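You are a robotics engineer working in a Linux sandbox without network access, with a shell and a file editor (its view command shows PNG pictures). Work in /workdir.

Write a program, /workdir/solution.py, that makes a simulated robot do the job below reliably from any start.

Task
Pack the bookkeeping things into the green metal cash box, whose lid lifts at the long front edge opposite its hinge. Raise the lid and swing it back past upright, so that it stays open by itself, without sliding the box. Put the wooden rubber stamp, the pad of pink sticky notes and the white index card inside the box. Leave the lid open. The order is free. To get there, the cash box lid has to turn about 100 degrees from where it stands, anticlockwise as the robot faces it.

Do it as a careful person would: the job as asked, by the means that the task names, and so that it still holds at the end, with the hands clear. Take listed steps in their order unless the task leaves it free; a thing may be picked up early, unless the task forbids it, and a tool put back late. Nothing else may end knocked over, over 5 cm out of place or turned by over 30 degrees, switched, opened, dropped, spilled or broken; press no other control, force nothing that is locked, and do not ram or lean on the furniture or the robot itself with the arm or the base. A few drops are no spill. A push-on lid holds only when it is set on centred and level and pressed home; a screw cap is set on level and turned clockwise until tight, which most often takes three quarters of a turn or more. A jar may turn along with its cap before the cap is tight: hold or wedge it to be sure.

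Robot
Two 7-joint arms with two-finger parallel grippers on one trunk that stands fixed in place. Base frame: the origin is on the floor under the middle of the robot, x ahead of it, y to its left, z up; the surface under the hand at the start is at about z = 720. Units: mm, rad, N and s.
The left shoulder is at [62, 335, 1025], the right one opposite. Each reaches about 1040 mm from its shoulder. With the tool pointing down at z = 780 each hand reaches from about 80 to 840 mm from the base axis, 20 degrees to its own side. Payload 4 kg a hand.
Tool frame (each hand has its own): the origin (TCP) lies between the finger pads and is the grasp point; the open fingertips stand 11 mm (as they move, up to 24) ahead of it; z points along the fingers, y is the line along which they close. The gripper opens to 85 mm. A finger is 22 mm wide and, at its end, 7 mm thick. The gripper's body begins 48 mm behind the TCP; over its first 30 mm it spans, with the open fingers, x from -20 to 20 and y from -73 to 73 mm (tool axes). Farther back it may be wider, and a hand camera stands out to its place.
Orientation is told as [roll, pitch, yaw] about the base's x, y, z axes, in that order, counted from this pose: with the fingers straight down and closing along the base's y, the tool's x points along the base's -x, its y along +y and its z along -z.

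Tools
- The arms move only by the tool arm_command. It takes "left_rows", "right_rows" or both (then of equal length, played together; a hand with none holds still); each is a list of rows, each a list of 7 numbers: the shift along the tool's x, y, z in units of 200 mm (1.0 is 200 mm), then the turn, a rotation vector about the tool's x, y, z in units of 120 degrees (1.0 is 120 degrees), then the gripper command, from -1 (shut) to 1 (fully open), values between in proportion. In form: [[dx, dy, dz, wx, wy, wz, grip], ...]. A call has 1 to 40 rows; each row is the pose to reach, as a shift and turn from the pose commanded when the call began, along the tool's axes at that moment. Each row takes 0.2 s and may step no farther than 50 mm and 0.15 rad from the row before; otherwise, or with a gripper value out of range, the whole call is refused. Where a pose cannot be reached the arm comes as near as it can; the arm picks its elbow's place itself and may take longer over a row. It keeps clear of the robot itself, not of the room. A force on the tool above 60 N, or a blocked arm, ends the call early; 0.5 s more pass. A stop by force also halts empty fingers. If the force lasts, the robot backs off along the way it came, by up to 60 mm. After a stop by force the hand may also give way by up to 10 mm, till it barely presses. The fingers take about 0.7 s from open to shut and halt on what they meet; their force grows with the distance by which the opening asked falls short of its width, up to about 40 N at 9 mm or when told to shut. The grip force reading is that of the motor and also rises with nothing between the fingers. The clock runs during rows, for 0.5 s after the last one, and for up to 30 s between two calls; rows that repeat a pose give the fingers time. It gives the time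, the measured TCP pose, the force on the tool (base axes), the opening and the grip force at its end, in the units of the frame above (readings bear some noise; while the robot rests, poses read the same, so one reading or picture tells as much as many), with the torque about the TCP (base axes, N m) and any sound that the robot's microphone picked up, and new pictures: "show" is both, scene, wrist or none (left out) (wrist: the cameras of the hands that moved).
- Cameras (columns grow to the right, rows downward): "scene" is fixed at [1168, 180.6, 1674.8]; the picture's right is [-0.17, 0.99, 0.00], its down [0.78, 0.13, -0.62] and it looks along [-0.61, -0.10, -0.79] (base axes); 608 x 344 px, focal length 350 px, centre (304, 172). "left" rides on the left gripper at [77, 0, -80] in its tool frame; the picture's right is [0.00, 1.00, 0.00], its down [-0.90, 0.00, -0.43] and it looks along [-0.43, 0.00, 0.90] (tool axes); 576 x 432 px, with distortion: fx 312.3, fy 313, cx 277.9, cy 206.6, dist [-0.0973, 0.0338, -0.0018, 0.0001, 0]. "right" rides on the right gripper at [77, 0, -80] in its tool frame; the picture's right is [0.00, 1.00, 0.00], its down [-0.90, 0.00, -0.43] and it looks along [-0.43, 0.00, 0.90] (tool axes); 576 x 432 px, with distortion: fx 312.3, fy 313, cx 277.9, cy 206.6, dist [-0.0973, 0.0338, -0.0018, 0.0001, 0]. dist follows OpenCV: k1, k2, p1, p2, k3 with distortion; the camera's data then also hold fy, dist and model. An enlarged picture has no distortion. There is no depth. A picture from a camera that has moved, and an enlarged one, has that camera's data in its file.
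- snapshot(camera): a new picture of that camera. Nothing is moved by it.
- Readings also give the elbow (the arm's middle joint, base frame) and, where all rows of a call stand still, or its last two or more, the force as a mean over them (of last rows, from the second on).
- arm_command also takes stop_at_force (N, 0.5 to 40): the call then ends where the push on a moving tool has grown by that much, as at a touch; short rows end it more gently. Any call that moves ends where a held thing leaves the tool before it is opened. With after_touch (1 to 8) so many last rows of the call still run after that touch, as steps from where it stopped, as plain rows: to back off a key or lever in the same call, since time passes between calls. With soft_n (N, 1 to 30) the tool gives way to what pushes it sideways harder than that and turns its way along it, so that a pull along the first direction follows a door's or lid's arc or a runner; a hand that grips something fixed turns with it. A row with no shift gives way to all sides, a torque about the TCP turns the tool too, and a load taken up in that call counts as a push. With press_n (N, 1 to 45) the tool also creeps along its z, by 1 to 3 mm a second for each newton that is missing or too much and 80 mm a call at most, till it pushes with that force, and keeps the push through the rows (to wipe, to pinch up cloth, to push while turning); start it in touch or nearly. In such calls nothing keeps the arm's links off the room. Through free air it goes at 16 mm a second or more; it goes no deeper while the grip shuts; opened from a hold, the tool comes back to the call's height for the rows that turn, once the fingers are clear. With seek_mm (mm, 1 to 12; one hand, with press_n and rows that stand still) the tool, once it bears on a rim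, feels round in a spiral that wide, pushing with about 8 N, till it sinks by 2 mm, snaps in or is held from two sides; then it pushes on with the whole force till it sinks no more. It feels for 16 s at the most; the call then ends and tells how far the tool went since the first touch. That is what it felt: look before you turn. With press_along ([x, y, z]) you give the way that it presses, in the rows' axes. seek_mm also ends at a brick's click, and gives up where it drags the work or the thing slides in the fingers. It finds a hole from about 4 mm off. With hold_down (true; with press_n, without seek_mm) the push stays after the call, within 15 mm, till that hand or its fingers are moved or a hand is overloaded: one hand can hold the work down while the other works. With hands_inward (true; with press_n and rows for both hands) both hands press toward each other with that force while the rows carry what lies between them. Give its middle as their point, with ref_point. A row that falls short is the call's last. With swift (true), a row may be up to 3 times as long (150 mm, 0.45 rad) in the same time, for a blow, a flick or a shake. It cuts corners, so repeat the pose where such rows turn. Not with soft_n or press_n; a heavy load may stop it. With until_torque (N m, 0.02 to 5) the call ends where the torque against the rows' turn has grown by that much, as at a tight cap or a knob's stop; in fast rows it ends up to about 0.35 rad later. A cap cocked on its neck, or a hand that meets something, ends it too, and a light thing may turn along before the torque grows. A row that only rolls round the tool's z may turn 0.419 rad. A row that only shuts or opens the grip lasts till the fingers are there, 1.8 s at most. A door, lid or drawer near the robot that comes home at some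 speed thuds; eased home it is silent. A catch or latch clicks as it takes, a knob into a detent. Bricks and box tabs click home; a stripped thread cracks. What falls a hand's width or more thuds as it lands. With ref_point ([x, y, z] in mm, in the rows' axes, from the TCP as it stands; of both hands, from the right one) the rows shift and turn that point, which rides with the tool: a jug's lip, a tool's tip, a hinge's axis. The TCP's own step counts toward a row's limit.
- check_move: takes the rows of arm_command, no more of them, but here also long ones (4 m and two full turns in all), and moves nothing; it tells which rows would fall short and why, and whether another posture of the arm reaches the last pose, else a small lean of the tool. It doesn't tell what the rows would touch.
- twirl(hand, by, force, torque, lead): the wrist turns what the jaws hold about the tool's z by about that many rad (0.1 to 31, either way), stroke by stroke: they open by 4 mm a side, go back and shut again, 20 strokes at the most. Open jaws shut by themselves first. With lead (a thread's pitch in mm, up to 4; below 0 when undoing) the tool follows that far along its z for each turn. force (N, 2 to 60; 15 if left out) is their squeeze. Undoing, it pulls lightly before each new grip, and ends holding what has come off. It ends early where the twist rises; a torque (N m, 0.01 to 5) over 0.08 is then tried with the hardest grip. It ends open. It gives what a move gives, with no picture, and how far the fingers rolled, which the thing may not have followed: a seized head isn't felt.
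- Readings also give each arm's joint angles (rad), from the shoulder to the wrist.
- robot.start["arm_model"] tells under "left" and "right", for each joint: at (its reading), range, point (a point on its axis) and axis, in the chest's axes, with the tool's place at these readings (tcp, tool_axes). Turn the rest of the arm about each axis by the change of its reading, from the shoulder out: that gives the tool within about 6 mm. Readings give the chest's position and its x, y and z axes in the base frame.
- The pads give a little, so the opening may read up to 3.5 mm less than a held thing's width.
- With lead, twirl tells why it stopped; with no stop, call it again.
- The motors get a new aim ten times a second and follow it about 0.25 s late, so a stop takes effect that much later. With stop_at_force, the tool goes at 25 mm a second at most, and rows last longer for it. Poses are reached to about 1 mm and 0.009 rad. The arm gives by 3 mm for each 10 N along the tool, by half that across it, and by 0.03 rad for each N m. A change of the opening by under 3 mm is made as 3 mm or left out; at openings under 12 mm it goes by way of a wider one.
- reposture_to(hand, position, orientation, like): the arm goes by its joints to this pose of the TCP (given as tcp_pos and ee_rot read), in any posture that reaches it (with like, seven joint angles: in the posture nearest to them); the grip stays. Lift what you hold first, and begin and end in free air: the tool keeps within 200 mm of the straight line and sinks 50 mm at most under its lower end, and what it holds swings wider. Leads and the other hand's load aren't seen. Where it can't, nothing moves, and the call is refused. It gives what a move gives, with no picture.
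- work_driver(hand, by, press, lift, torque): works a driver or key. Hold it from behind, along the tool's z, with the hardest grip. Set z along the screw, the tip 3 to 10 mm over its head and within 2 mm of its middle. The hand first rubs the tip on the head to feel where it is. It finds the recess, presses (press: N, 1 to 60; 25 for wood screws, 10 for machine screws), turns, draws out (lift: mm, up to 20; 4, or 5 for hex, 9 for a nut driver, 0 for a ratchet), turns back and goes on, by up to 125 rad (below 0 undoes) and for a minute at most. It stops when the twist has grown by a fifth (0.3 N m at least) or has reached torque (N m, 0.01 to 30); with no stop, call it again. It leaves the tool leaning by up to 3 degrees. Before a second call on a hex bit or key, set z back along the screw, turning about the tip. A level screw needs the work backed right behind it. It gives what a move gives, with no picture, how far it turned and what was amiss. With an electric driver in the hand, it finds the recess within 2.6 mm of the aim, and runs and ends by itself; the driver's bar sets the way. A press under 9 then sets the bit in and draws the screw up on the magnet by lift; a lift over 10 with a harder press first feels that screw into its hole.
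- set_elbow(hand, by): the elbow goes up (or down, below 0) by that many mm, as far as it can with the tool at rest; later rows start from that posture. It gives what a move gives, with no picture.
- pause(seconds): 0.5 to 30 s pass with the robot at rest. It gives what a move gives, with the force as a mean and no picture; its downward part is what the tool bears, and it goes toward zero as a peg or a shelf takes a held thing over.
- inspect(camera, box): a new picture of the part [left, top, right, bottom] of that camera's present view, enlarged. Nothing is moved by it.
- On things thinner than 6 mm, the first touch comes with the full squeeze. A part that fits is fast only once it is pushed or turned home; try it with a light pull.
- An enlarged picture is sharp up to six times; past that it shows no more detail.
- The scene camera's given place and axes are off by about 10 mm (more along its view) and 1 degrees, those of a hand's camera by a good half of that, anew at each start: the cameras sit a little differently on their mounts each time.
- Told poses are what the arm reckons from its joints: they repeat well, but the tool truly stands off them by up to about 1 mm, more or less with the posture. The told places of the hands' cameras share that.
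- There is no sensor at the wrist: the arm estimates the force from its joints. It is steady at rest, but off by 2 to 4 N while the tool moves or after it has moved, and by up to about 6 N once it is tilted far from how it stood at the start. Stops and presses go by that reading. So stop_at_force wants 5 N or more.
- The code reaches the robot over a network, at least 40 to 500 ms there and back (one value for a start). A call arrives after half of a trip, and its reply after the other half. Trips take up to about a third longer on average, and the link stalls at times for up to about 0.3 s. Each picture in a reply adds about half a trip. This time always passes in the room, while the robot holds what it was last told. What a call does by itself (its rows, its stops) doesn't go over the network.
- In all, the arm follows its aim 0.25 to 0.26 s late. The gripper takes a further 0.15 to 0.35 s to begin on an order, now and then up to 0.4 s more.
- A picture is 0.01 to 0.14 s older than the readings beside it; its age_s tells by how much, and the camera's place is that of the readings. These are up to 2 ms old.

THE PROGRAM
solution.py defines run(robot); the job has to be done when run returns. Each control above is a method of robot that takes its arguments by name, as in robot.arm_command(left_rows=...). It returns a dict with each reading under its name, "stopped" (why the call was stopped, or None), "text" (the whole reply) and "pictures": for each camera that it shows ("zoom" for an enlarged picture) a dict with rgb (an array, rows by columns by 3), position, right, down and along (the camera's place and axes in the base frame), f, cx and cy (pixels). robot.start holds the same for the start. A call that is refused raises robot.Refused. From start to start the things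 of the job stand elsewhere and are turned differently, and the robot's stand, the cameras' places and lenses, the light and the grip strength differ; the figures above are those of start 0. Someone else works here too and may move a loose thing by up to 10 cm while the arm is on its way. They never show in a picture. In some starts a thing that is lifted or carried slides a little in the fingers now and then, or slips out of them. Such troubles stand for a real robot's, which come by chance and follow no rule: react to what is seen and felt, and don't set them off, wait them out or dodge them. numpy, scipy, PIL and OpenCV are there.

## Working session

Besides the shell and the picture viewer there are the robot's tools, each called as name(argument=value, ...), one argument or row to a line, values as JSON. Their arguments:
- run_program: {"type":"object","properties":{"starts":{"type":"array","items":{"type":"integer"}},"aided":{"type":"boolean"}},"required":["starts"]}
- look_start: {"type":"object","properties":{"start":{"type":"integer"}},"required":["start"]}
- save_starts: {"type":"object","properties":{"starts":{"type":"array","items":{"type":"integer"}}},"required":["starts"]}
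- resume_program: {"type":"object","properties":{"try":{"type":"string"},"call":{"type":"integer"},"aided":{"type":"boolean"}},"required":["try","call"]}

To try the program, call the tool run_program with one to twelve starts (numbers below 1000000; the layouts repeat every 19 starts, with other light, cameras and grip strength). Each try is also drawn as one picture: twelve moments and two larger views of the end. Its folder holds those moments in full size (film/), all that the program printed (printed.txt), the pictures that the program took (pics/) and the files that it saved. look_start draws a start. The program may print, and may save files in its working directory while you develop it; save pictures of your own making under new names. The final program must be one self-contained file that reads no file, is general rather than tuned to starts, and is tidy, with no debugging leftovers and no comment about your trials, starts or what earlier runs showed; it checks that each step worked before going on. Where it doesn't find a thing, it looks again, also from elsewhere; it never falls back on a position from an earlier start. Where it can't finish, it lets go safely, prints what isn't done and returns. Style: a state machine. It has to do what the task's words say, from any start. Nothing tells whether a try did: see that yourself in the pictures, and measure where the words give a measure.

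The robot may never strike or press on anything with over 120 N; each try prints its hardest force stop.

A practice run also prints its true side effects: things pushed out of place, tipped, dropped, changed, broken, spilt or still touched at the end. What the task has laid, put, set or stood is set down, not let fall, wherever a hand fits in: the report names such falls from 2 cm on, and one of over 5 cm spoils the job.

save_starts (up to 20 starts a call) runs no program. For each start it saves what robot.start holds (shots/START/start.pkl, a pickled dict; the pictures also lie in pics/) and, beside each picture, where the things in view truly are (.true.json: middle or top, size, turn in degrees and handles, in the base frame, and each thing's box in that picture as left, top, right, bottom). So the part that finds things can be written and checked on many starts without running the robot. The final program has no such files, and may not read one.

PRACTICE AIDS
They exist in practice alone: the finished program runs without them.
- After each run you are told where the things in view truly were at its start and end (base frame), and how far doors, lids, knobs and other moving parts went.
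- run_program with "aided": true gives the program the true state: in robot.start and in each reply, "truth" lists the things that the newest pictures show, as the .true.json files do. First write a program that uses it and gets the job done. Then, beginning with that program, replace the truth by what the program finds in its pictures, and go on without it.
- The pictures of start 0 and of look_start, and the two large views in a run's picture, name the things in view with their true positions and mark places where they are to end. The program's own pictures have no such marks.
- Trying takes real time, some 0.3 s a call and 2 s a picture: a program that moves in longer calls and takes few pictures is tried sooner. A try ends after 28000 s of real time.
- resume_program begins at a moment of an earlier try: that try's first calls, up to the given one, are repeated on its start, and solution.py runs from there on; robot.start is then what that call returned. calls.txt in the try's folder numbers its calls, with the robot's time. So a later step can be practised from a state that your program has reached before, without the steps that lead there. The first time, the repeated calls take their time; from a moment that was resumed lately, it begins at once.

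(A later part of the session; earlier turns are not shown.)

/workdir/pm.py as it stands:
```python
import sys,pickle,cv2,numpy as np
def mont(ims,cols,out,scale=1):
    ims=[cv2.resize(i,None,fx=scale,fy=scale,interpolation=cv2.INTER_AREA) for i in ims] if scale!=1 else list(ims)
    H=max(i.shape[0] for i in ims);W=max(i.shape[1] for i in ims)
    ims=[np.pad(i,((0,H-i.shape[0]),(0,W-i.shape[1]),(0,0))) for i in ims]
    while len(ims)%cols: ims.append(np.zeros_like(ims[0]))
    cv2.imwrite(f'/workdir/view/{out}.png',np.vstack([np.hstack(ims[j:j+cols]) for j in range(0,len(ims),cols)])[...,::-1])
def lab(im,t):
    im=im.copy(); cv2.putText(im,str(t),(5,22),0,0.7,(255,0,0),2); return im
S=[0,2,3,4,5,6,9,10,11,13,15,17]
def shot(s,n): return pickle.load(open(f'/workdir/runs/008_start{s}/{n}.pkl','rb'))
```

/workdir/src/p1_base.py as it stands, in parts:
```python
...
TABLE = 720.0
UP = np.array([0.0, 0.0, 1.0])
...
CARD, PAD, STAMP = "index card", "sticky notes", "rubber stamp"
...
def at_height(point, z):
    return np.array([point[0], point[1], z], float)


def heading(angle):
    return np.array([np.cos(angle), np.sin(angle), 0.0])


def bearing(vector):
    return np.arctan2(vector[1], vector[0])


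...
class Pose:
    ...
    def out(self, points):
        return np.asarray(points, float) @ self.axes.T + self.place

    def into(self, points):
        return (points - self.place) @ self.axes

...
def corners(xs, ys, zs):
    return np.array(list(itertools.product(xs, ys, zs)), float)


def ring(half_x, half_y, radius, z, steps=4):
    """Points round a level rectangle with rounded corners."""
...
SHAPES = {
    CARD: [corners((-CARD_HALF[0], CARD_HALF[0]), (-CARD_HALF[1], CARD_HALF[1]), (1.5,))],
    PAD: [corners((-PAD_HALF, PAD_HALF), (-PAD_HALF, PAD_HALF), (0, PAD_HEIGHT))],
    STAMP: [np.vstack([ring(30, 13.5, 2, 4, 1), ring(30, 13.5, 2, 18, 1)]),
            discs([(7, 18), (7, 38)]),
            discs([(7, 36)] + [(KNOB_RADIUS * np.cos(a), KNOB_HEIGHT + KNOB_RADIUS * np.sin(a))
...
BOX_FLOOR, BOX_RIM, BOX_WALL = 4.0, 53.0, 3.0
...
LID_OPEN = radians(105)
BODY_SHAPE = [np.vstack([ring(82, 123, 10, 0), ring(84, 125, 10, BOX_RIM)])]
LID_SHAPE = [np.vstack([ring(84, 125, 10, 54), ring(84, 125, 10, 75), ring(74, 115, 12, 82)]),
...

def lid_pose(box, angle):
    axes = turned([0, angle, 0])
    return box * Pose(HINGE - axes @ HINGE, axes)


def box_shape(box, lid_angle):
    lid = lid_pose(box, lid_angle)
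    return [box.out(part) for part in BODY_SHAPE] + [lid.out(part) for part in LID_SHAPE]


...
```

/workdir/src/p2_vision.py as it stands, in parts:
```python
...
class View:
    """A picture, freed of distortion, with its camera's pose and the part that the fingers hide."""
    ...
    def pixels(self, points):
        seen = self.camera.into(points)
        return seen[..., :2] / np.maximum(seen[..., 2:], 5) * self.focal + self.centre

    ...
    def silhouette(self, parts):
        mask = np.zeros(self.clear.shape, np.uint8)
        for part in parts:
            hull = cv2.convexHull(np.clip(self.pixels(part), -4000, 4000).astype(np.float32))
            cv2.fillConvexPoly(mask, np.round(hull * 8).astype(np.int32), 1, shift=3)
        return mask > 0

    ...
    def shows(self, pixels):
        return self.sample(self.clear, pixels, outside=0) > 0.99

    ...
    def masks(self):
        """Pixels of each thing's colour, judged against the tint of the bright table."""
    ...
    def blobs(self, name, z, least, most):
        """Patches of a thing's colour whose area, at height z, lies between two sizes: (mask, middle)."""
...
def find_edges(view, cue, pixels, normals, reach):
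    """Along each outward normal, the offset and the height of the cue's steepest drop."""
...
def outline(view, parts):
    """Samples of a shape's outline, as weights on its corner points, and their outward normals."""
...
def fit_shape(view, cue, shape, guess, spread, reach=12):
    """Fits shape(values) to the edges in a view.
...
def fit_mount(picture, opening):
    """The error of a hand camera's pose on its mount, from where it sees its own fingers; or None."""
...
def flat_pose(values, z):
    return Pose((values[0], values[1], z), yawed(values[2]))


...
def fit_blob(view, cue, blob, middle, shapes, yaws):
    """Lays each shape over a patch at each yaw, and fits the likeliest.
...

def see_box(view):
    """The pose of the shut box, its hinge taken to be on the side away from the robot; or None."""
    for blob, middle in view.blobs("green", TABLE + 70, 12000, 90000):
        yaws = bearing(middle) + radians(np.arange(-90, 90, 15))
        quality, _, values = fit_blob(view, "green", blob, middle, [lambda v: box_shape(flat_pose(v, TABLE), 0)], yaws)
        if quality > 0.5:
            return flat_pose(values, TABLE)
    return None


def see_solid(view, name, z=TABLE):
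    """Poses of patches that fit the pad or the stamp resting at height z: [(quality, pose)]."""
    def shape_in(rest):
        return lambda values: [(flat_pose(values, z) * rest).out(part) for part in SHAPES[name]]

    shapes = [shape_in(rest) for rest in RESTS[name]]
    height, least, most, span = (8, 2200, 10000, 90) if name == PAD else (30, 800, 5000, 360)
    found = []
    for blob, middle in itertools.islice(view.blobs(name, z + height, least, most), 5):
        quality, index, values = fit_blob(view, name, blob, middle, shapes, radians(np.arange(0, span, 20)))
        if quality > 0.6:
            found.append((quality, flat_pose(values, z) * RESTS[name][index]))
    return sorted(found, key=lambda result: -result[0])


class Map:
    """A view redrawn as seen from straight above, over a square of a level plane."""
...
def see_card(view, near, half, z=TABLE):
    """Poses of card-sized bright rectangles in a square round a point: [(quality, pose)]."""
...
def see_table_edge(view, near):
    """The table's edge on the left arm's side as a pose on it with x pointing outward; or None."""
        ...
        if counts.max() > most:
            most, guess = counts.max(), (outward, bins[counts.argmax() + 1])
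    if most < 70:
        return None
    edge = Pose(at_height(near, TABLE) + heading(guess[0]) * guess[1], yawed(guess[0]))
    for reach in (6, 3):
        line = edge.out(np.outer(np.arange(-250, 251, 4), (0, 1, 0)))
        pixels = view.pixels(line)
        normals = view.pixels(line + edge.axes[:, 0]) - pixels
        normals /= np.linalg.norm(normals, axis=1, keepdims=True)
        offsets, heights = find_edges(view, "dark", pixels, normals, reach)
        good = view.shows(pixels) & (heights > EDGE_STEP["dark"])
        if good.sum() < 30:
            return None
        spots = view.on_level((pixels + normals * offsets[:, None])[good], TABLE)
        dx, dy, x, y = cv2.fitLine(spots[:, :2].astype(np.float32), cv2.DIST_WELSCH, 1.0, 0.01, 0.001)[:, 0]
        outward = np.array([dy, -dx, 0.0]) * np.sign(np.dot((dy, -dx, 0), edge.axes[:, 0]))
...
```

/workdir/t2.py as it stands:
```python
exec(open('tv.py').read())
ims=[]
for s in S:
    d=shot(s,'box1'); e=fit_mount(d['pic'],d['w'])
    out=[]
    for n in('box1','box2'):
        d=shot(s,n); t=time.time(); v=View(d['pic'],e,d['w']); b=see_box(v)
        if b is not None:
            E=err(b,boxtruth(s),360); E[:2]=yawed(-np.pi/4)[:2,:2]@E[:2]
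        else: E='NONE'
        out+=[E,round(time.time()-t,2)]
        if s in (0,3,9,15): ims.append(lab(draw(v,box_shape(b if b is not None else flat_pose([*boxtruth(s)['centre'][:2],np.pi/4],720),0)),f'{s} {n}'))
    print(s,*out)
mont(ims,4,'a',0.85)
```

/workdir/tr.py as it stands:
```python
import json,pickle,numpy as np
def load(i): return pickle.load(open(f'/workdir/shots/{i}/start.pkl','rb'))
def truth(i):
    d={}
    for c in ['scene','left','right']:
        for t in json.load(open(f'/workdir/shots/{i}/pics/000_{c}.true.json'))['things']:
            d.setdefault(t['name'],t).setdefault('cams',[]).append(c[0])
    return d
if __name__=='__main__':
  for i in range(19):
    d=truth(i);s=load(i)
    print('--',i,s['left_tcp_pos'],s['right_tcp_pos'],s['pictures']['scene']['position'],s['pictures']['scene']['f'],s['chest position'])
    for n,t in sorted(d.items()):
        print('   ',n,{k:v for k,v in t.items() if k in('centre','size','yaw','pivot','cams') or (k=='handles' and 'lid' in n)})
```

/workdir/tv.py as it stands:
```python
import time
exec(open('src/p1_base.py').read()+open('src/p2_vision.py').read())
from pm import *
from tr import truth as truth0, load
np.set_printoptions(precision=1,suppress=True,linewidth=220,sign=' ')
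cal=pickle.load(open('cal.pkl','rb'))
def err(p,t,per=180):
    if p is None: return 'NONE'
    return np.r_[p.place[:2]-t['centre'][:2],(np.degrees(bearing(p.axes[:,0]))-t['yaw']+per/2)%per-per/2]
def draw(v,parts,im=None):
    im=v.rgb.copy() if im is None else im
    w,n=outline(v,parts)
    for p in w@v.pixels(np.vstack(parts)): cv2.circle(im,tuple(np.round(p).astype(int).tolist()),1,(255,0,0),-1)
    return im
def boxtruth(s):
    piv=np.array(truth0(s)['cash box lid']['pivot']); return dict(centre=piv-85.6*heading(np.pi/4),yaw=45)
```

View /workdir/view/a.png

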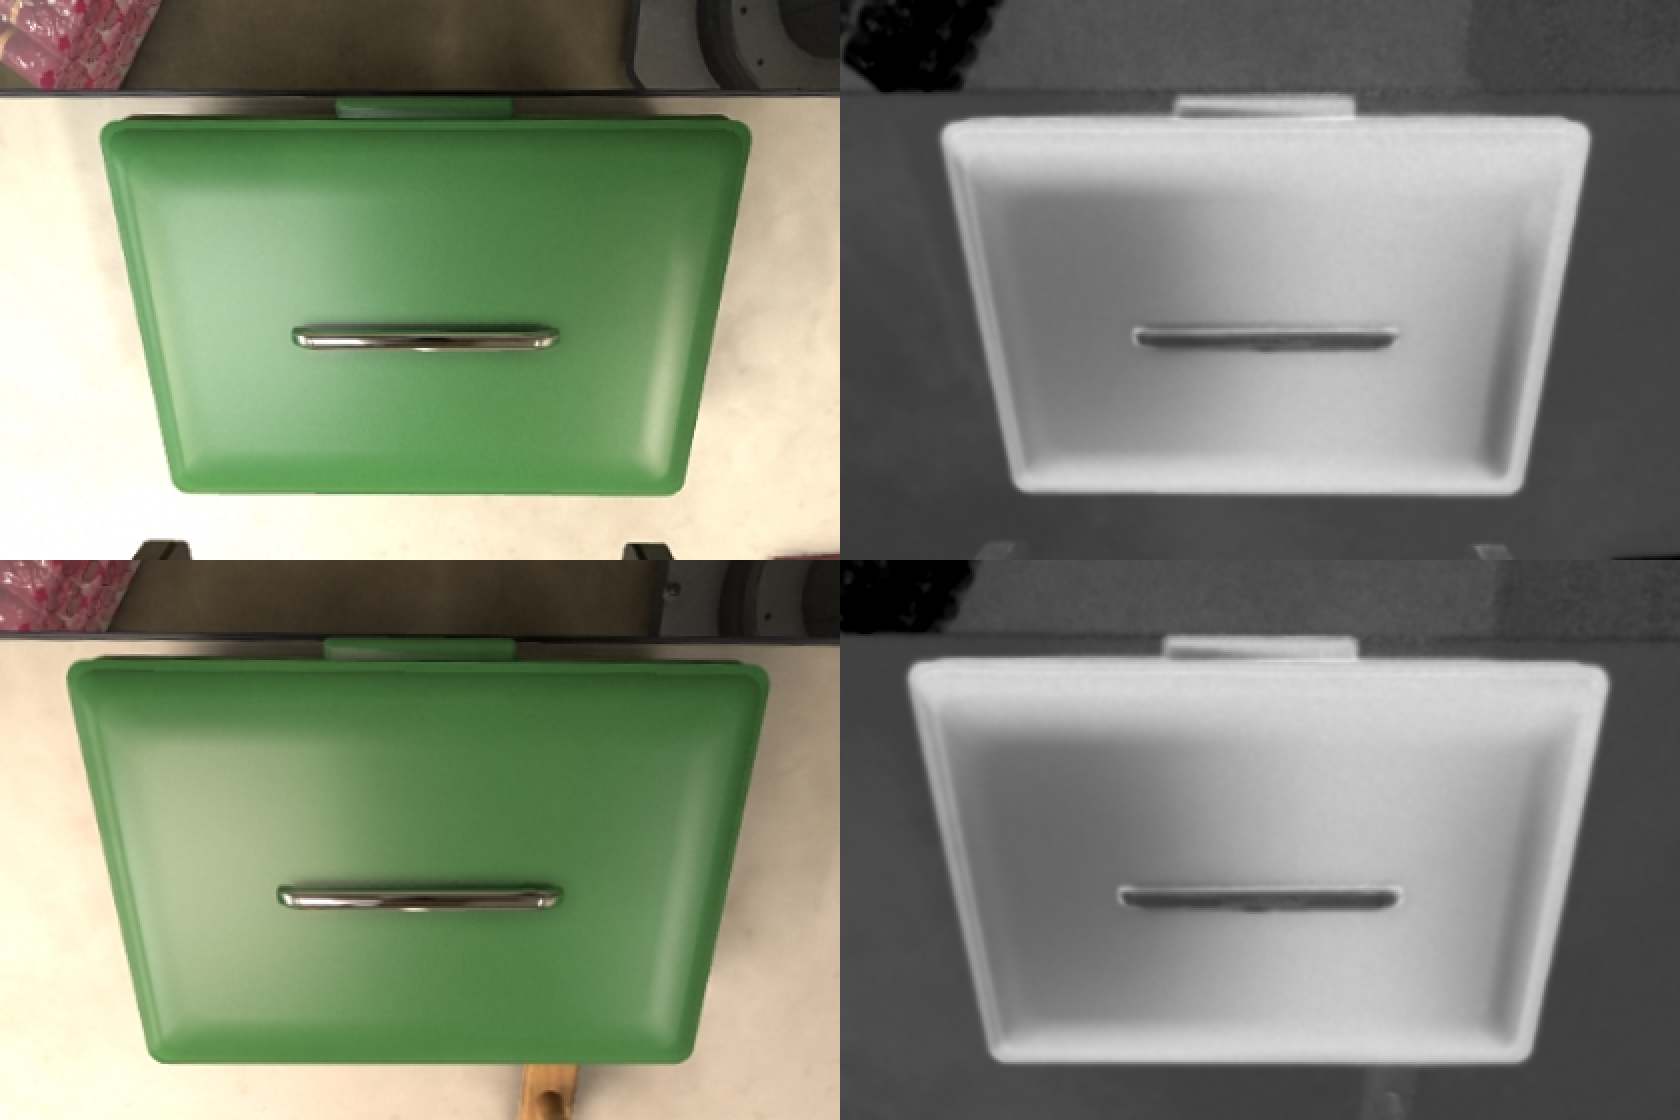

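```bash
cd /workdir && cat > t4.py <<'EOF'
exec(open('tv.py').read())
from scipy.optimize import least_squares
views=[]
for s in S:
    d=shot(s,'box1'); e=fit_mount(d['pic'],d['w'])
    B=flat_pose([*(np.array(truth0(s)['cash box']['centre'][:2])),np.pi/4],720)
    for n in('box1','box2'):
        d=shot(s,n); views.append((View(d['pic'],e,d['w']),B,s,n))
    for n in('pad2','pad1','stamp','over'):
        d=shot(s,n); v=View(d['pic'],cal[s],d['w'])
        if (v.masks['green']&v.clear).sum()>8000: views.append((v,B,s,n))
print(len(views))
def parts(p):
    fx,fy,fr,wx,wy,wz,tx,ty,tz,bx,by,tab,tabw,tabz=p
    return [np.vstack([ring(bx,by,8,0),ring(bx,by,8,52)]),np.vstack([ring(fx,fy,fr,52),ring(fx,fy,fr,56)]),np.vstack([ring(wx,wy,6,56),ring(wx,wy,6,wz),ring(tx,ty,10,tz)]),corners((tab,-78),(-tabw,tabw),(56,tabz))]
p=np.array([83,124,8,80,121,74,70,111,82,80,121,-92,35,63.])
for it in range(6):
    data=[]
    for v,B,s,n in views:
        P=[B.out(x) for x in parts(p)]
        w,nn=outline(v,P); px=w@v.pixels(np.vstack(P)); off,h=find_edges(v,'green',px,nn,8 if it<3 else 5)
        g=v.shows(px)&(h>0.06); data.append((v,B,w[g],nn[g],(px+nn*off[:,None])[g]))
    f=lambda p:np.concatenate([((w@v.pixels(B.out(np.vstack(parts(p))))-t)*nn).sum(1) for v,B,w,nn,t in data]+[(p-p0)*.5])
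    p0=p.copy(); r=least_squares(f,p,loss='soft_l1'); p=r.x; print(p,np.median(np.abs(r.fun)))
ims=[lab(draw(v,[B.out(x) for x in parts(p)]),f'{s}{n}') for v,B,s,n in views if n not in('box1','box2')][:6]
mont(ims,3,'a',1)
EOF
python3 t4.py
```

```text
Traceback (most recent call last):
  File "/workdir/t4.py", line 6, in <module>
    B=flat_pose([*(np.array(truth0(s)['cash box']['centre'][:2])),np.pi/4],720)
                            ~~~~~~~~~^^^^^^^^^^^^
KeyError: 'cash box'
```

View /workdir/view/a.png

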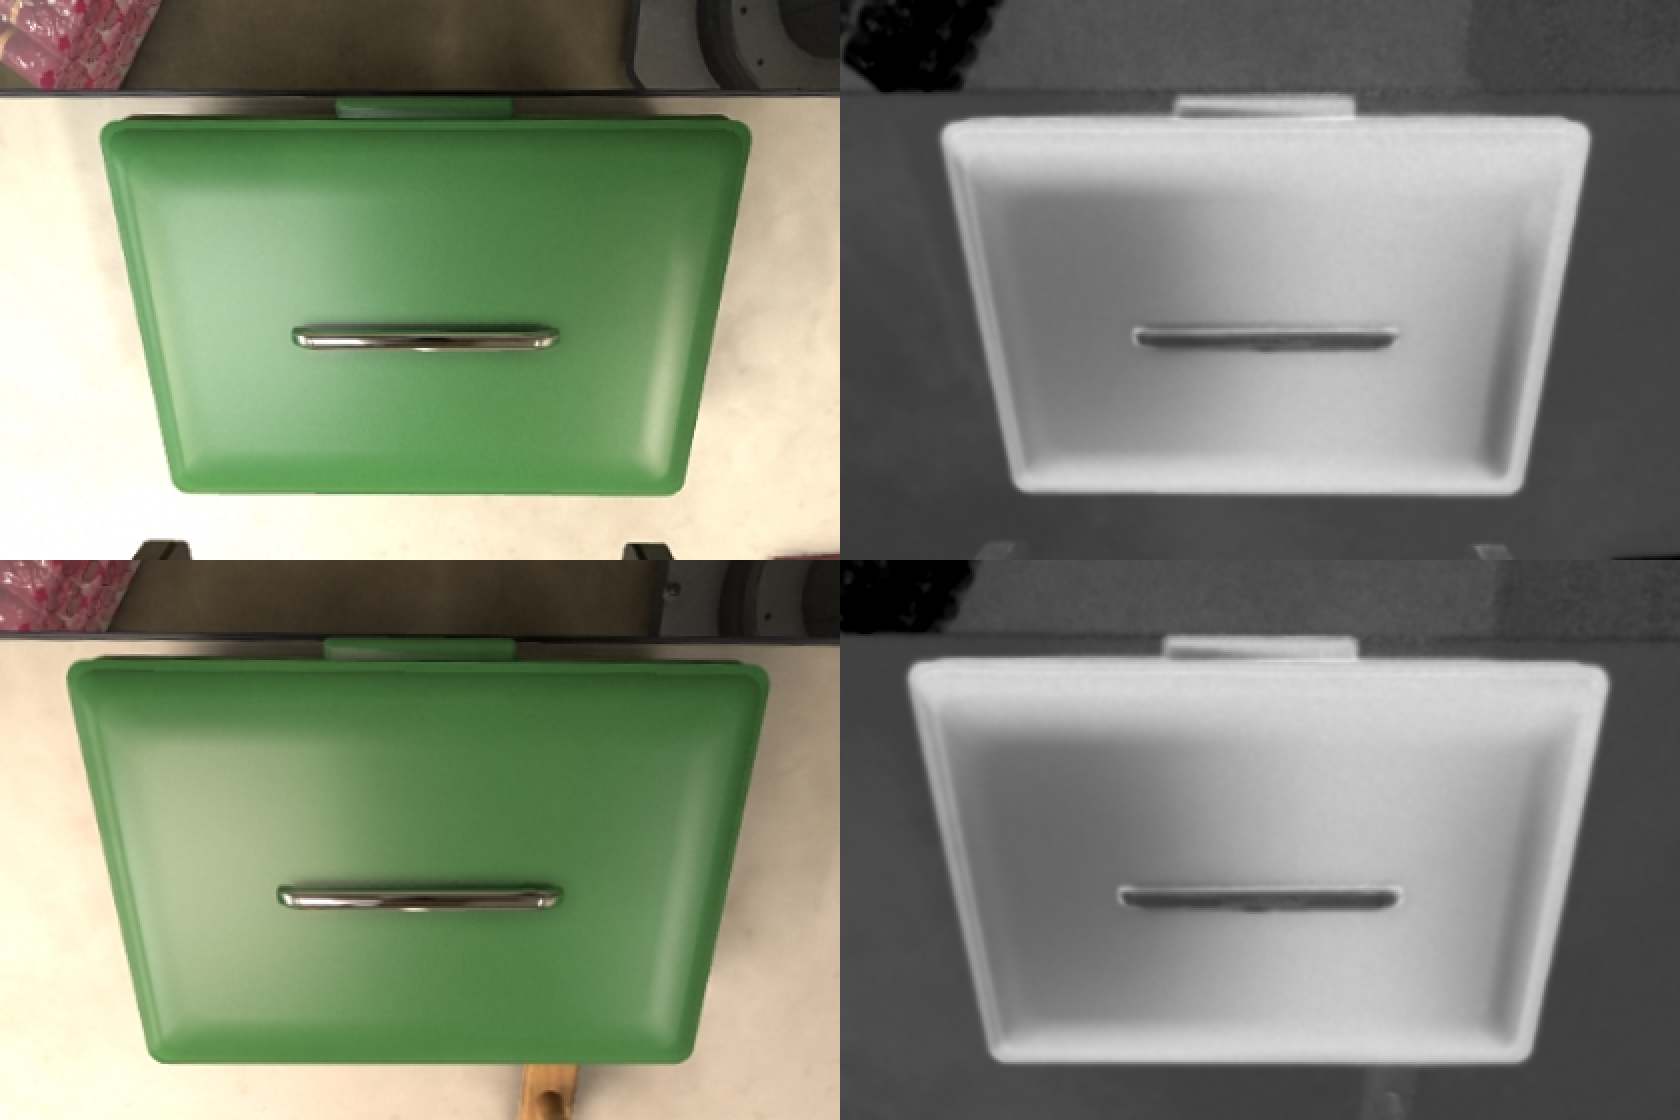

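```bash
cd /workdir && python3 - <<'EOF'
s=open('tv.py').read()
s=s.replace("return dict(centre=piv-85.6*heading(np.pi/4),yaw=45)","c=piv-85.6*heading(np.pi/4); g=50/np.sqrt(2); c[0]=519.6+g*round((c[0]-519.6)/g); c[1]=-187.3+g*round((c[1]+187.3)/g); return dict(centre=c,yaw=45)")
open('tv.py','w').write(s)
EOF
sed -i "s/np.array(truth0(s)\['cash box'\]\['centre'\]\[:2\])/boxtruth(s)['centre'][:2]/" t4.py && python3 t4.py && python3 -c "
from tr import *
for i in range(19): print(truth(i).get('cash box',{}).get('centre'),truth(i)['cash box lid']['pivot'])"
```

```text
37
[ 83.4 123.9   7.5  80.9 122.   76.   70.1 112.7  86.8  80.4 117.4 -90.5  34.   63.9] 0.8644150461649298
[ 83.4 123.8   7.4  81.  122.   75.9  70.9 112.5  85.3  80.5 117.3 -90.4  34.1  64.1] 0.8746301115406161
[ 83.4 123.8   7.2  80.9 122.   76.1  71.4 106.8  90.   80.8 117.2 -90.4  34.1  64.1] 0.870631529111554
[ 83.4 123.7   7.   81.1 122.3  75.4  84.3 126.9  72.5  80.8 117.2 -90.4  34.1  64.1] 0.8306898784479751
[ 82.7 125.4   8.1  81.1 122.7  74.4  83.1 123.6  73.3  80.8 117.2 -90.4  34.1  64. ] 0.9152110104584457
[ 81.8 124.    5.2  79.9 122.   76.2  82.8 123.1  73.7  81.7 117.1 -90.4  34.2  64. ] 0.9133250614547618
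[520.0, -187.0, 746.0] [581.0, -127.0, 774.0]
[484.0, -223.0, 746.0] [545.0, -162.0, 774.0]
[520.0, -258.0, 746.0] [580.0, -197.0, 774.0]
[520.0, -187.0, 746.0] [581.0, -127.0, 774.0]
[555.0, -152.0, 746.0] [616.0, -91.0, 774.0]
[520.0, -187.0, 746.0] [581.0, -127.0, 774.0]
[555.0, -223.0, 746.0] [616.0, -162.0, 774.0]
[484.0, -223.0, 746.0] [545.0, -162.0, 774.0]
None [581.0, -127.0, 774.0]
[520.0, -187.0, 746.0] [581.0, -127.0, 774.0]
[520.0, -187.0, 746.0] [581.0, -127.0, 774.0]
None [581.0, -127.0, 774.0]
[484.0, -223.0, 746.0] [545.0, -162.0, 774.0]
[520.0, -187.0, 746.0] [581.0, -127.0, 774.0]
[484.0, -223.0, 746.0] [545.0, -162.0, 774.0]
[555.0, -152.0, 746.0] [616.0, -91.0, 774.0]
[484.0, -223.0, 746.0] [545.0, -162.0, 774.0]
[590.0, -188.0, 746.0] [651.0, -127.0, 774.0]
[520.0, -187.0, 746.0] [581.0, -127.0, 774.0]
```

View /workdir/view/a.png

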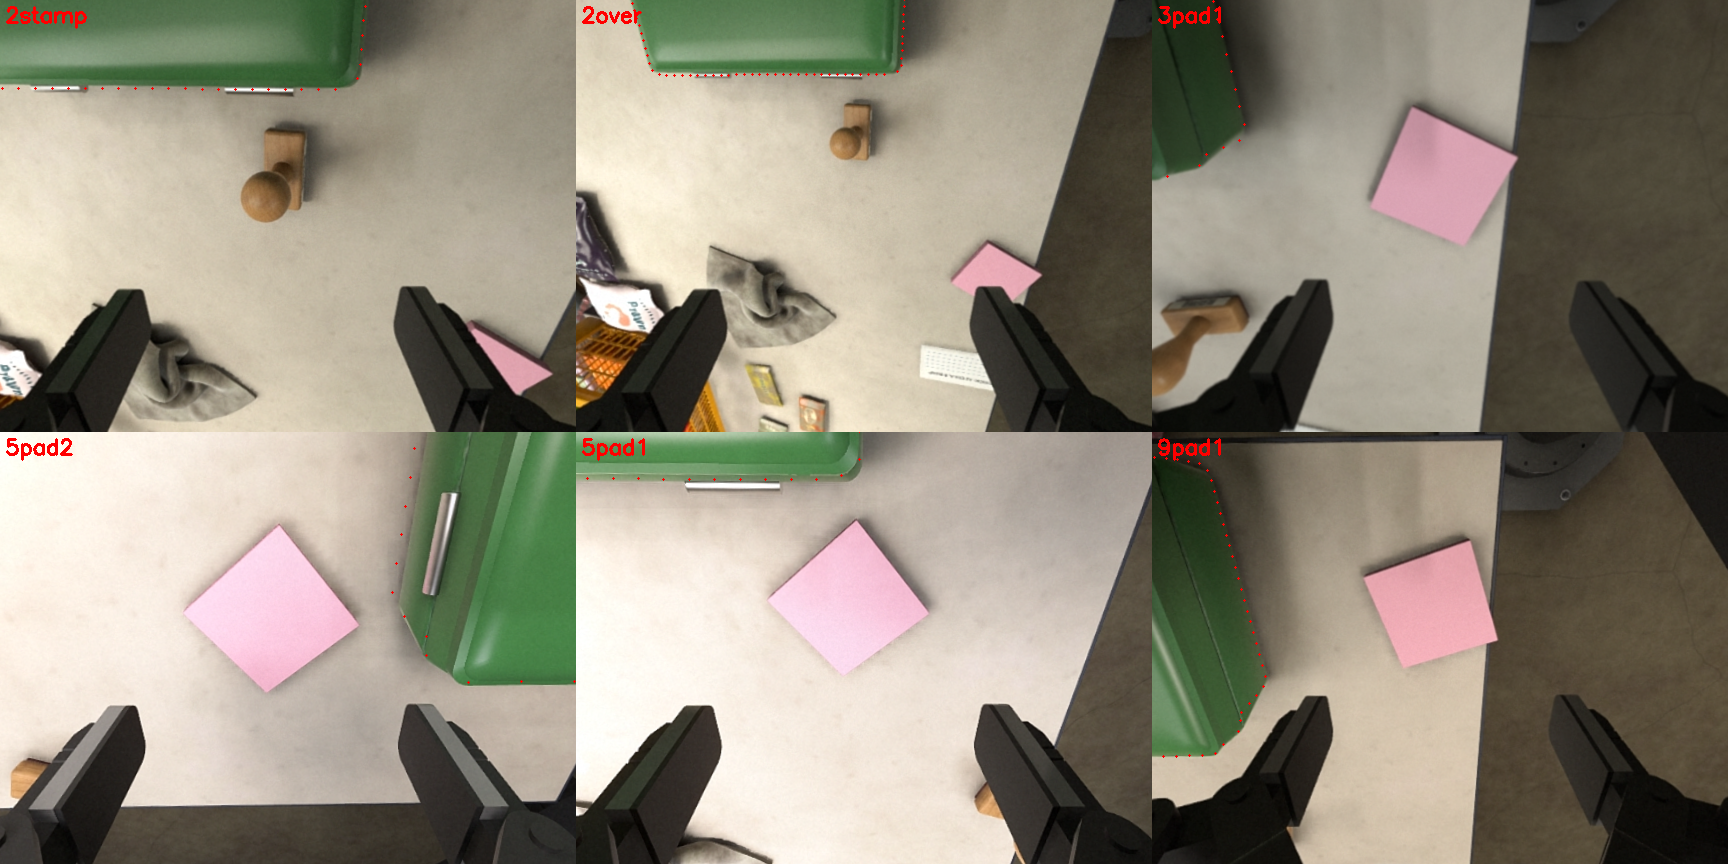

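```bash
cd /workdir && python3 - <<'EOF'
s=open('src/p1_base.py').read()
a=s.index('BODY_SHAPE ='); b=s.index('def lid_pose')
s=s[:a]+'''BODY_SHAPE = [np.vstack([ring(76.5, 117.5, 8, 0), ring(83.5, 124, 8, BOX_RIM)])]
LID_SHAPE = [np.vstack([ring(83.5, 124, 7, 54), ring(81, 122, 6, 76), ring(70, 112, 10, 83)]),
             corners((-90.5, -80), (-34, 34), (56, 64))]


'''+s[b:]
open('src/p1_base.py','w').write(s)
s=open('src/p2_vision.py').read()
a=s.index('def see_box'); b=s.index('def see_solid')
s=s[:a]+'''def see_box(view):
    """The pose of the shut box; or None. Its front is the long side with the tab."""
    def shape(values):
        return box_shape(flat_pose(values, TABLE), 0)

    def tab_shown(values):
        *others, tab = shape(values)
        return (view.silhouette([tab]) & ~view.silhouette(others) & blob).sum()

    for blob, middle in view.blobs("green", TABLE + 70, 12000, 90000):
        quality, _, values = fit_blob(view, "green", blob, middle, [shape], radians(np.arange(0, 180, 15)))
        if quality > 0.4:
            values = max(values, values + (0, 0, np.pi), key=tab_shown)
            return flat_pose(fit_shape(view, "green", shape, values, (10, 10, 0.1), 6)[0], TABLE)
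    return None


'''+s[b:]
open('src/p2_vision.py','w').write(s)
EOF
python3 t2.py
cat > t5.py <<'EOF'
exec(open('tv.py').read())
import sys
ims=[]
for s in S:
    T=truth0(s); out=[]
    e=fit_mount(shot(s,'over')['pic'],85.3)
    if e is None: e=fit_mount(shot(s,'stamp')['pic'],85.3)
    if e is None: e=cal[s]; out.append('BA')
    for n,name,key,per in(('over',STAMP,'rubber stamp',180),('stamp',STAMP,'rubber stamp',180),('pad1',PAD,'sticky notes',90),('pad2',PAD,'sticky notes',90)):
        d=shot(s,n); t=time.time(); v=View(d['pic'],e,d['w']); f=see_solid(v,name)
        T={x['name']:x for x in d['truth']}
        out+=['|',len(f),round(f[0][0],2) if f else 0,err(f[0][1] if f else None,T[key],per)]
        if name==STAMP and n=='stamp':
            P=f[0][1] if f else flat_pose([*T[key]['centre'][:2],radians(T[key]['yaw'])],720)
            im=draw(v,[P.out(x) for x in SHAPES[name]]); c=v.pixels(P.place+UP*30).astype(int)
            ims.append(lab(cv2.resize(im[max(0,c[1]-70):c[1]+70,c[0]-70:c[0]+70],None,fx=2.2,fy=2.2),s))
    print(s,*out,round(time.time()-t,2))
mont(ims,6,'a',1)
EOF
python3 t5.py
```

```text
0 [ 0.2  0.6  0.1] 0.24 [ 1.1 -1.4  0.1] 0.23
2 [-0.1 -0.7 -0.1] 0.22 NONE 0.18
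3 [-2.4 -0.9  0.2] 0.23 [-0.9  3.2 -0.1] 0.22
4 [-0.  -0.1 -0.1] 0.23 [ 0.4 -1.4 -0.8] 0.24
5 [ 0.1  0.1  0.2] 0.24 [ 0.9  1.3 -0. ] 0.23
6 [-0.1 -1.6  0. ] 0.22 [ 0.3 -1.1 -0.2] 0.23
9 [-1.8 -1.6 -0.1] 0.22 [ 0.1  1.7 -0.4] 0.23
10 [-0.7  0.7 -0.2] 0.23 [-0.4  1.3 -0.5] 0.22
11 [ 1.9 -0.6 -0.2] 0.23 [ 0.3 -1.1 -0.2] 0.23
13 [-1.2  0.8  0.2] 0.23 [ 0.6  1.4  0. ] 0.21
15 [ 0.9 -0.5 -0.1] 0.21 [ 0.1 -1.6  0.1] 0.22
17 [ 0.7  0.7 -0. ] 0.21 [-1.1 -0.7  0. ] 0.22
0 | 1 0.92 [-1.  -0.4  1. ] | 1 0.83 [-0.3  0.2  3.4] | 1 0.97 [-0.5 -0.5 -0.5] | 1 0.97 [-0.1 -0.1 -0.6] 0.08
2 | 1 0.91 [-0.9 -1.   0.9] | 1 0.93 [-1.  -0.8  0.8] | 1 0.98 [-0.5 -0.2  0.5] | 1 0.98 [-0.2 -0.4  0.3] 0.1
3 | 1 0.92 [ 3.1 -1.8  0.4] | 1 0.8 [ 1.8 -0.2  0.6] | 1 0.96 [ 1.7 -0.7  0.4] | 1 0.97 [ 0.4 -0.1  0.2] 0.09
4 | 1 0.93 [-3.1 -1.3  0.5] | 1 0.94 [-3.3 -1.7 -2.1] | 1 0.98 [-1.6  0.4  0.1] | 1 0.98 [ 0.1 -0.6  0.1] 0.09
5 BA | 1 0.96 [-1.3 -1.2  1. ] | 1 0.84 [-1.  -0.7  3.1] | 1 0.99 [-0.7 -0.1  0.1] | 1 0.99 [-0.4 -0.4  0.3] 0.09
6 | 1 0.93 [-2.1  1.7  3.4] | 1 0.89 [-1.8  1.  -1.2] | 1 0.97 [-0.7  1.5  0.4] | 1 0.97 [ 0.2  1.   0.3] 0.08
9 | 1 0.94 [ 0.1  0.7  2.1] | 1 0.9 [-0.1  0.4  2.7] | 1 0.98 [-0.1  0.6  0.3] | 1 0.98 [-0.1  0.3  0.4] 0.08
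10 | 1 0.94 [-0.8 -2.7 -0.7] | 1 0.95 [-1.3 -0.9  0.1] | 1 0.98 [-1.1 -0.3 -0.5] | 1 0.99 [ 0.4 -0.5 -0.5] 0.08
11 | 1 0.94 [-1.8 -1.2  0.3] | 1 0.95 [-1.2 -1.1  0.1] | 1 0.97 [ 0.1 -0.8  0.4] | 1 0.98 [ 0.8 -1.3  0.4] 0.09
13 BA | 1 0.92 [-0.9  0.6  0.7] | 1 0.94 [-0.6 -0.2  0.5] | 1 0.98 [ 0.1  0.1  0.1] | 1 0.99 [ 0.2 -0.2  0.1] 0.08
15 BA | 1 0.9 [ 1.6 -2.3 -0.9] | 1 0.8 [ 1.  -1.1 -2.5] | 1 0.98 [-0.  -0.3 -0.4] | 1 0.95 [ 0.3 -0.4 -0.3] 0.08
17 | 1 0.95 [-0.5 -0.4  0.8] | 1 0.94 [-0.8 -0.6  0.5] | 1 0.98 [-0.3  0.   0.1] | 1 0.98 [-0.3 -1.   0. ] 0.08
```

View /workdir/view/a.png

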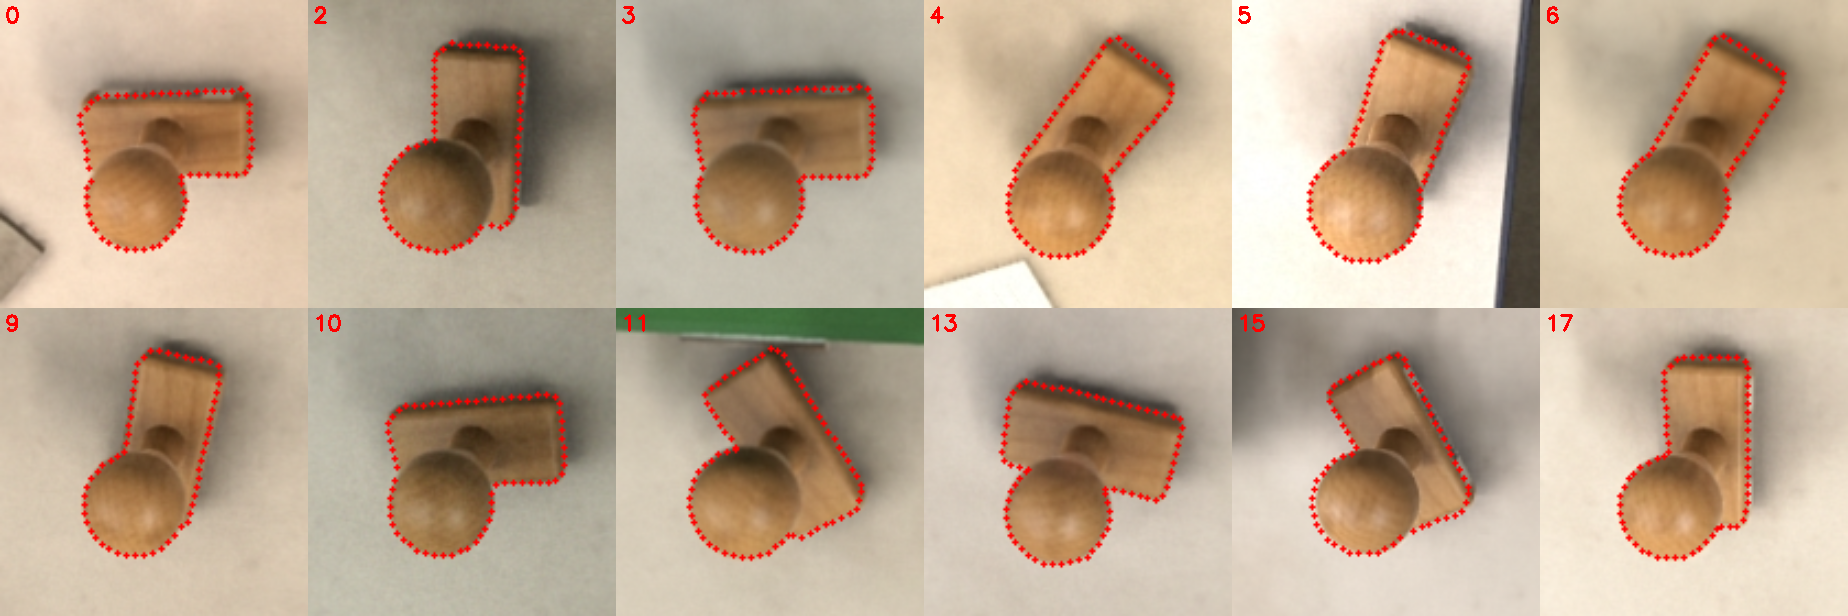

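```bash
cd /workdir && cat > t6.py <<'EOF'
exec(open('tv.py').read())
ims=[]
for s in S:
    out=[]
    e=fit_mount(shot(s,'over')['pic'],85.3)
    if e is None: e=fit_mount(shot(s,'stamp')['pic'],85.3)
    if e is None: e=cal[s]; out.append('BA')
    for n in ('card1','card2'):
        d=shot(s,n); t=time.time(); v=View(d['pic'],e,d['w']); T={x['name']:x for x in d['truth']}['index card']
        f=see_card(v,np.array(T['centre'])+(30,-20,0),120); t1=time.time()-t
        E=see_table_edge(v,np.array(T['centre']))
        out+=['|',len(f),round(f[0][0],2) if f else 0,err(f[0][1] if f else None,T,180), None if E is None else np.array([np.degrees(bearing(E.axes[:,0])),(E.place[0]-E.place[1])/2**.5]), round(t1,2)]
        if n=='card1':
            im=v.rgb.copy()
            for q,P in f: draw(v,[P.out(x) for x in SHAPES[CARD]],im)
            if E is not None:
                for p in v.pixels(E.out(np.outer(np.arange(-200,200,8),(0,1,0)))): cv2.circle(im,tuple(np.round(p).astype(int).tolist()),1,(0,255,0),-1)
            ims.append(lab(im,s))
    print(s,*out,round(time.time()-t,2))
mont(ims,4,'a',.8)
EOF
python3 t6.py
```

```text
0 | 1 1.0 [ 0.8  0.8 -0.4] None 0.63 | 1 1.0 [-0.5  0.  -0.4] None 0.66 0.68
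2 | 1 1.0 [-0.2 -1.2  0.5] None 0.66 | 1 1.0 [-0.3 -0.6  0.6] None 0.64 0.66
3 | 1 1.0 [ 1.6 -0.2  0.2] None 0.65 | 1 1.0 [ 2.4 -0.5  0.2] None 0.63 0.65
4 | 1 1.0 [ 2.9 -1.6 -0.3] None 0.69 | 1 1.0 [-0.8 -1.6 -0.1] None 0.63 0.65
5 BA | 1 1.0 [-0.1  0.2 -0.3] None 0.64 | 1 0.99 [ 0.3 -0.1 -0.2] None 0.6 0.62
6 | 1 1.0 [-0.9 -0.4  0.1] None 0.6 | 1 1.0 [-1.2  0.5  0.2] None 0.61 0.64
9 | 1 1.0 [ 1.1  0.2 -0.4] None 0.57 | 1 1.0 [ 0.9 -0.2 -0.3] None 0.7 0.72
10 | 1 1.0 [ 0.6 -0.1 -0.2] None 0.66 | 2 1.0 [-0.5 -0.2 -0.2] None 0.72 0.74
11 | 1 1.0 [ 0.3 -0.5 -0.5] None 0.67 | 1 1.0 [ 0.3  0.2 -0.3] None 0.66 0.68
13 BA | 1 1.0 [ 0.1  0.1 -0.2] None 0.68 | 1 1.0 [ 0.1  0.1 -0. ] None 0.65 0.67
15 BA | 1 1.0 [ 1.4 -0.3  0.3] None 0.65 | 1 1.0 [ 1.8 -0.  -0.1] None 0.68 0.7
17 | 1 1.0 [ 0.6 -1.4  0. ] None 0.66 | 1 1.0 [ 0.4 -0.2  0.2] None 0.66 0.68
```

View /workdir/view/a.png

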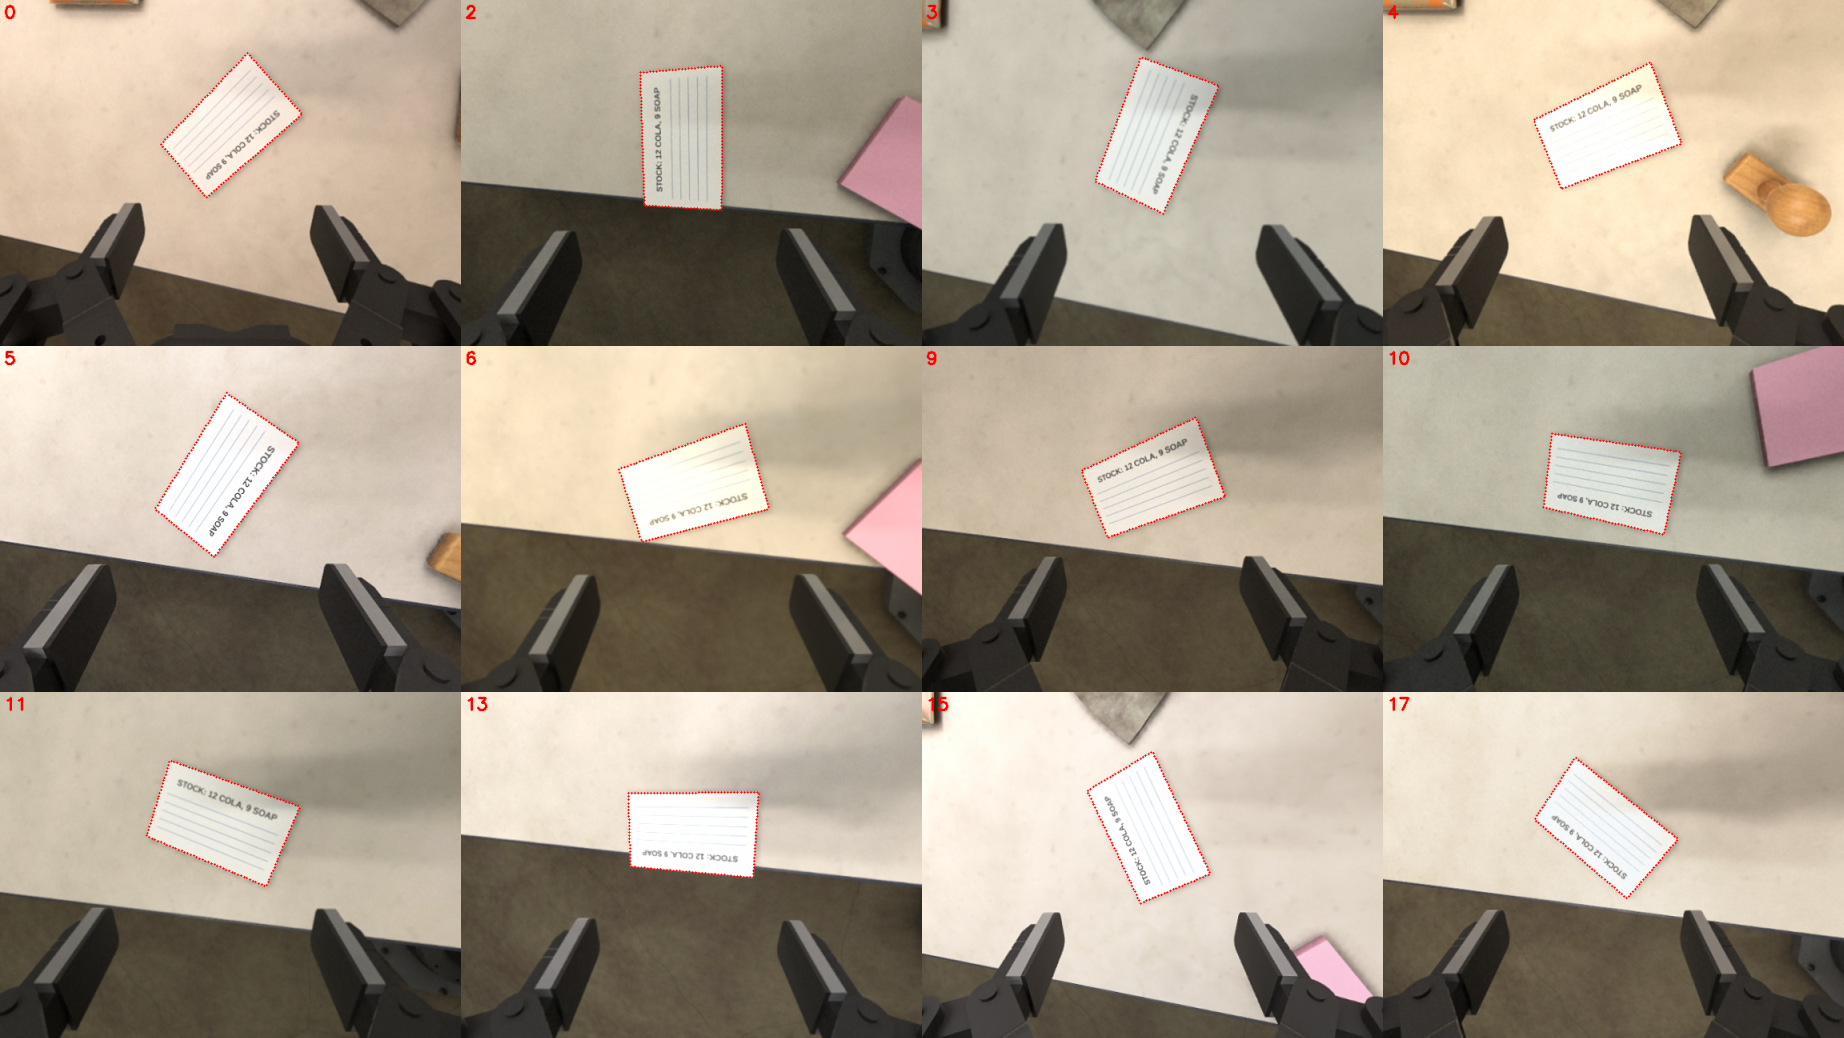

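```bash
cd /workdir && python3 - <<'EOF'
s=open('src/p2_vision.py').read()
s=s.replace("normals = view.pixels(line + edge.axes[:, 0]) - pixels","normals = view.pixels(line - edge.axes[:, 0]) - pixels")
open('src/p2_vision.py','w').write(s)
EOF
python3 t6.py; python3 - <<'EOF'
import os; os.chdir('/workdir')
exec(open('tv.py').read())
ims=[]
for s,n in((5,'card1'),(13,'card1'),(9,'pad1'),(5,'stamp')):
    d=shot(s,n); v=View(d['pic'],cal[s],d['w']); E=see_table_edge(v,at_height(d['pose'][0],720))
    m=Map(v,E.place,40,.25); im=np.dstack([m.draw(v.rgb[...,k]) for k in range(3)]).astype(np.uint8)
    im[np.abs(E.into(m.points)[...,0])<.1]=(255,0,0)
    ims.append(lab(im,round((E.place[0]-E.place[1])/2**.5,1)))
mont(ims,4,'b',1)
EOF
```

```text
0 | 1 1.0 [ 0.8  0.8 -0.4] [ 134.8  204.3] 0.59 | 1 1.0 [-0.5  0.  -0.4] [-179.4  349.2] 0.67 0.69
2 | 1 1.0 [-0.2 -1.2  0.5] [ 135.1  254.6] 0.64 | 1 1.0 [-0.3 -0.6  0.6] [ 135.3  253.7] 0.66 0.68
3 | 1 1.0 [ 1.6 -0.2  0.2] [ 135.1  204.5] 0.68 | 1 1.0 [ 2.4 -0.5  0.2] None 0.65 0.67
4 | 1 1.0 [ 2.9 -1.6 -0.3] [ 135.1  208.9] 0.71 | 1 1.0 [-0.8 -1.6 -0.1] None 0.66 0.68
5 BA | 1 1.0 [-0.1  0.2 -0.3] [ 134.9  204.2] 0.65 | 1 0.99 [ 0.3 -0.1 -0.2] [ 134.6  204. ] 0.64 0.66
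6 | 1 1.0 [-0.9 -0.4  0.1] [ 135.   253.5] 0.66 | 1 1.0 [-1.2  0.5  0.2] [ 135.3  252.3] 0.66 0.68
9 | 1 1.0 [ 1.1  0.2 -0.4] [ 135.   203.8] 0.67 | 1 1.0 [ 0.9 -0.2 -0.3] [ 135.1  203.7] 0.65 0.68
10 | 1 1.0 [ 0.6 -0.1 -0.2] [ 134.8  204.3] 0.68 | 2 1.0 [-0.5 -0.2 -0.2] [ 134.8  203.5] 0.67 0.69
11 | 1 1.0 [ 0.3 -0.5 -0.5] [ 134.9  204.3] 0.66 | 1 1.0 [ 0.3  0.2 -0.3] [ 135.   203.6] 0.66 0.68
13 BA | 1 1.0 [ 0.1  0.1 -0.2] [ 134.9  203.8] 0.65 | 1 1.0 [ 0.1  0.1 -0. ] [ 135.   203.4] 0.63 0.65
15 BA | 1 1.0 [ 1.4 -0.3  0.3] [ 135.4  205.7] 0.62 | 1 1.0 [ 1.8 -0.  -0.1] None 0.62 0.64
17 | 1 1.0 [ 0.6 -1.4  0. ] [ 134.9  255.5] 0.61 | 1 1.0 [ 0.4 -0.2  0.2] [ 135.1  254.3] 0.59 0.61
```

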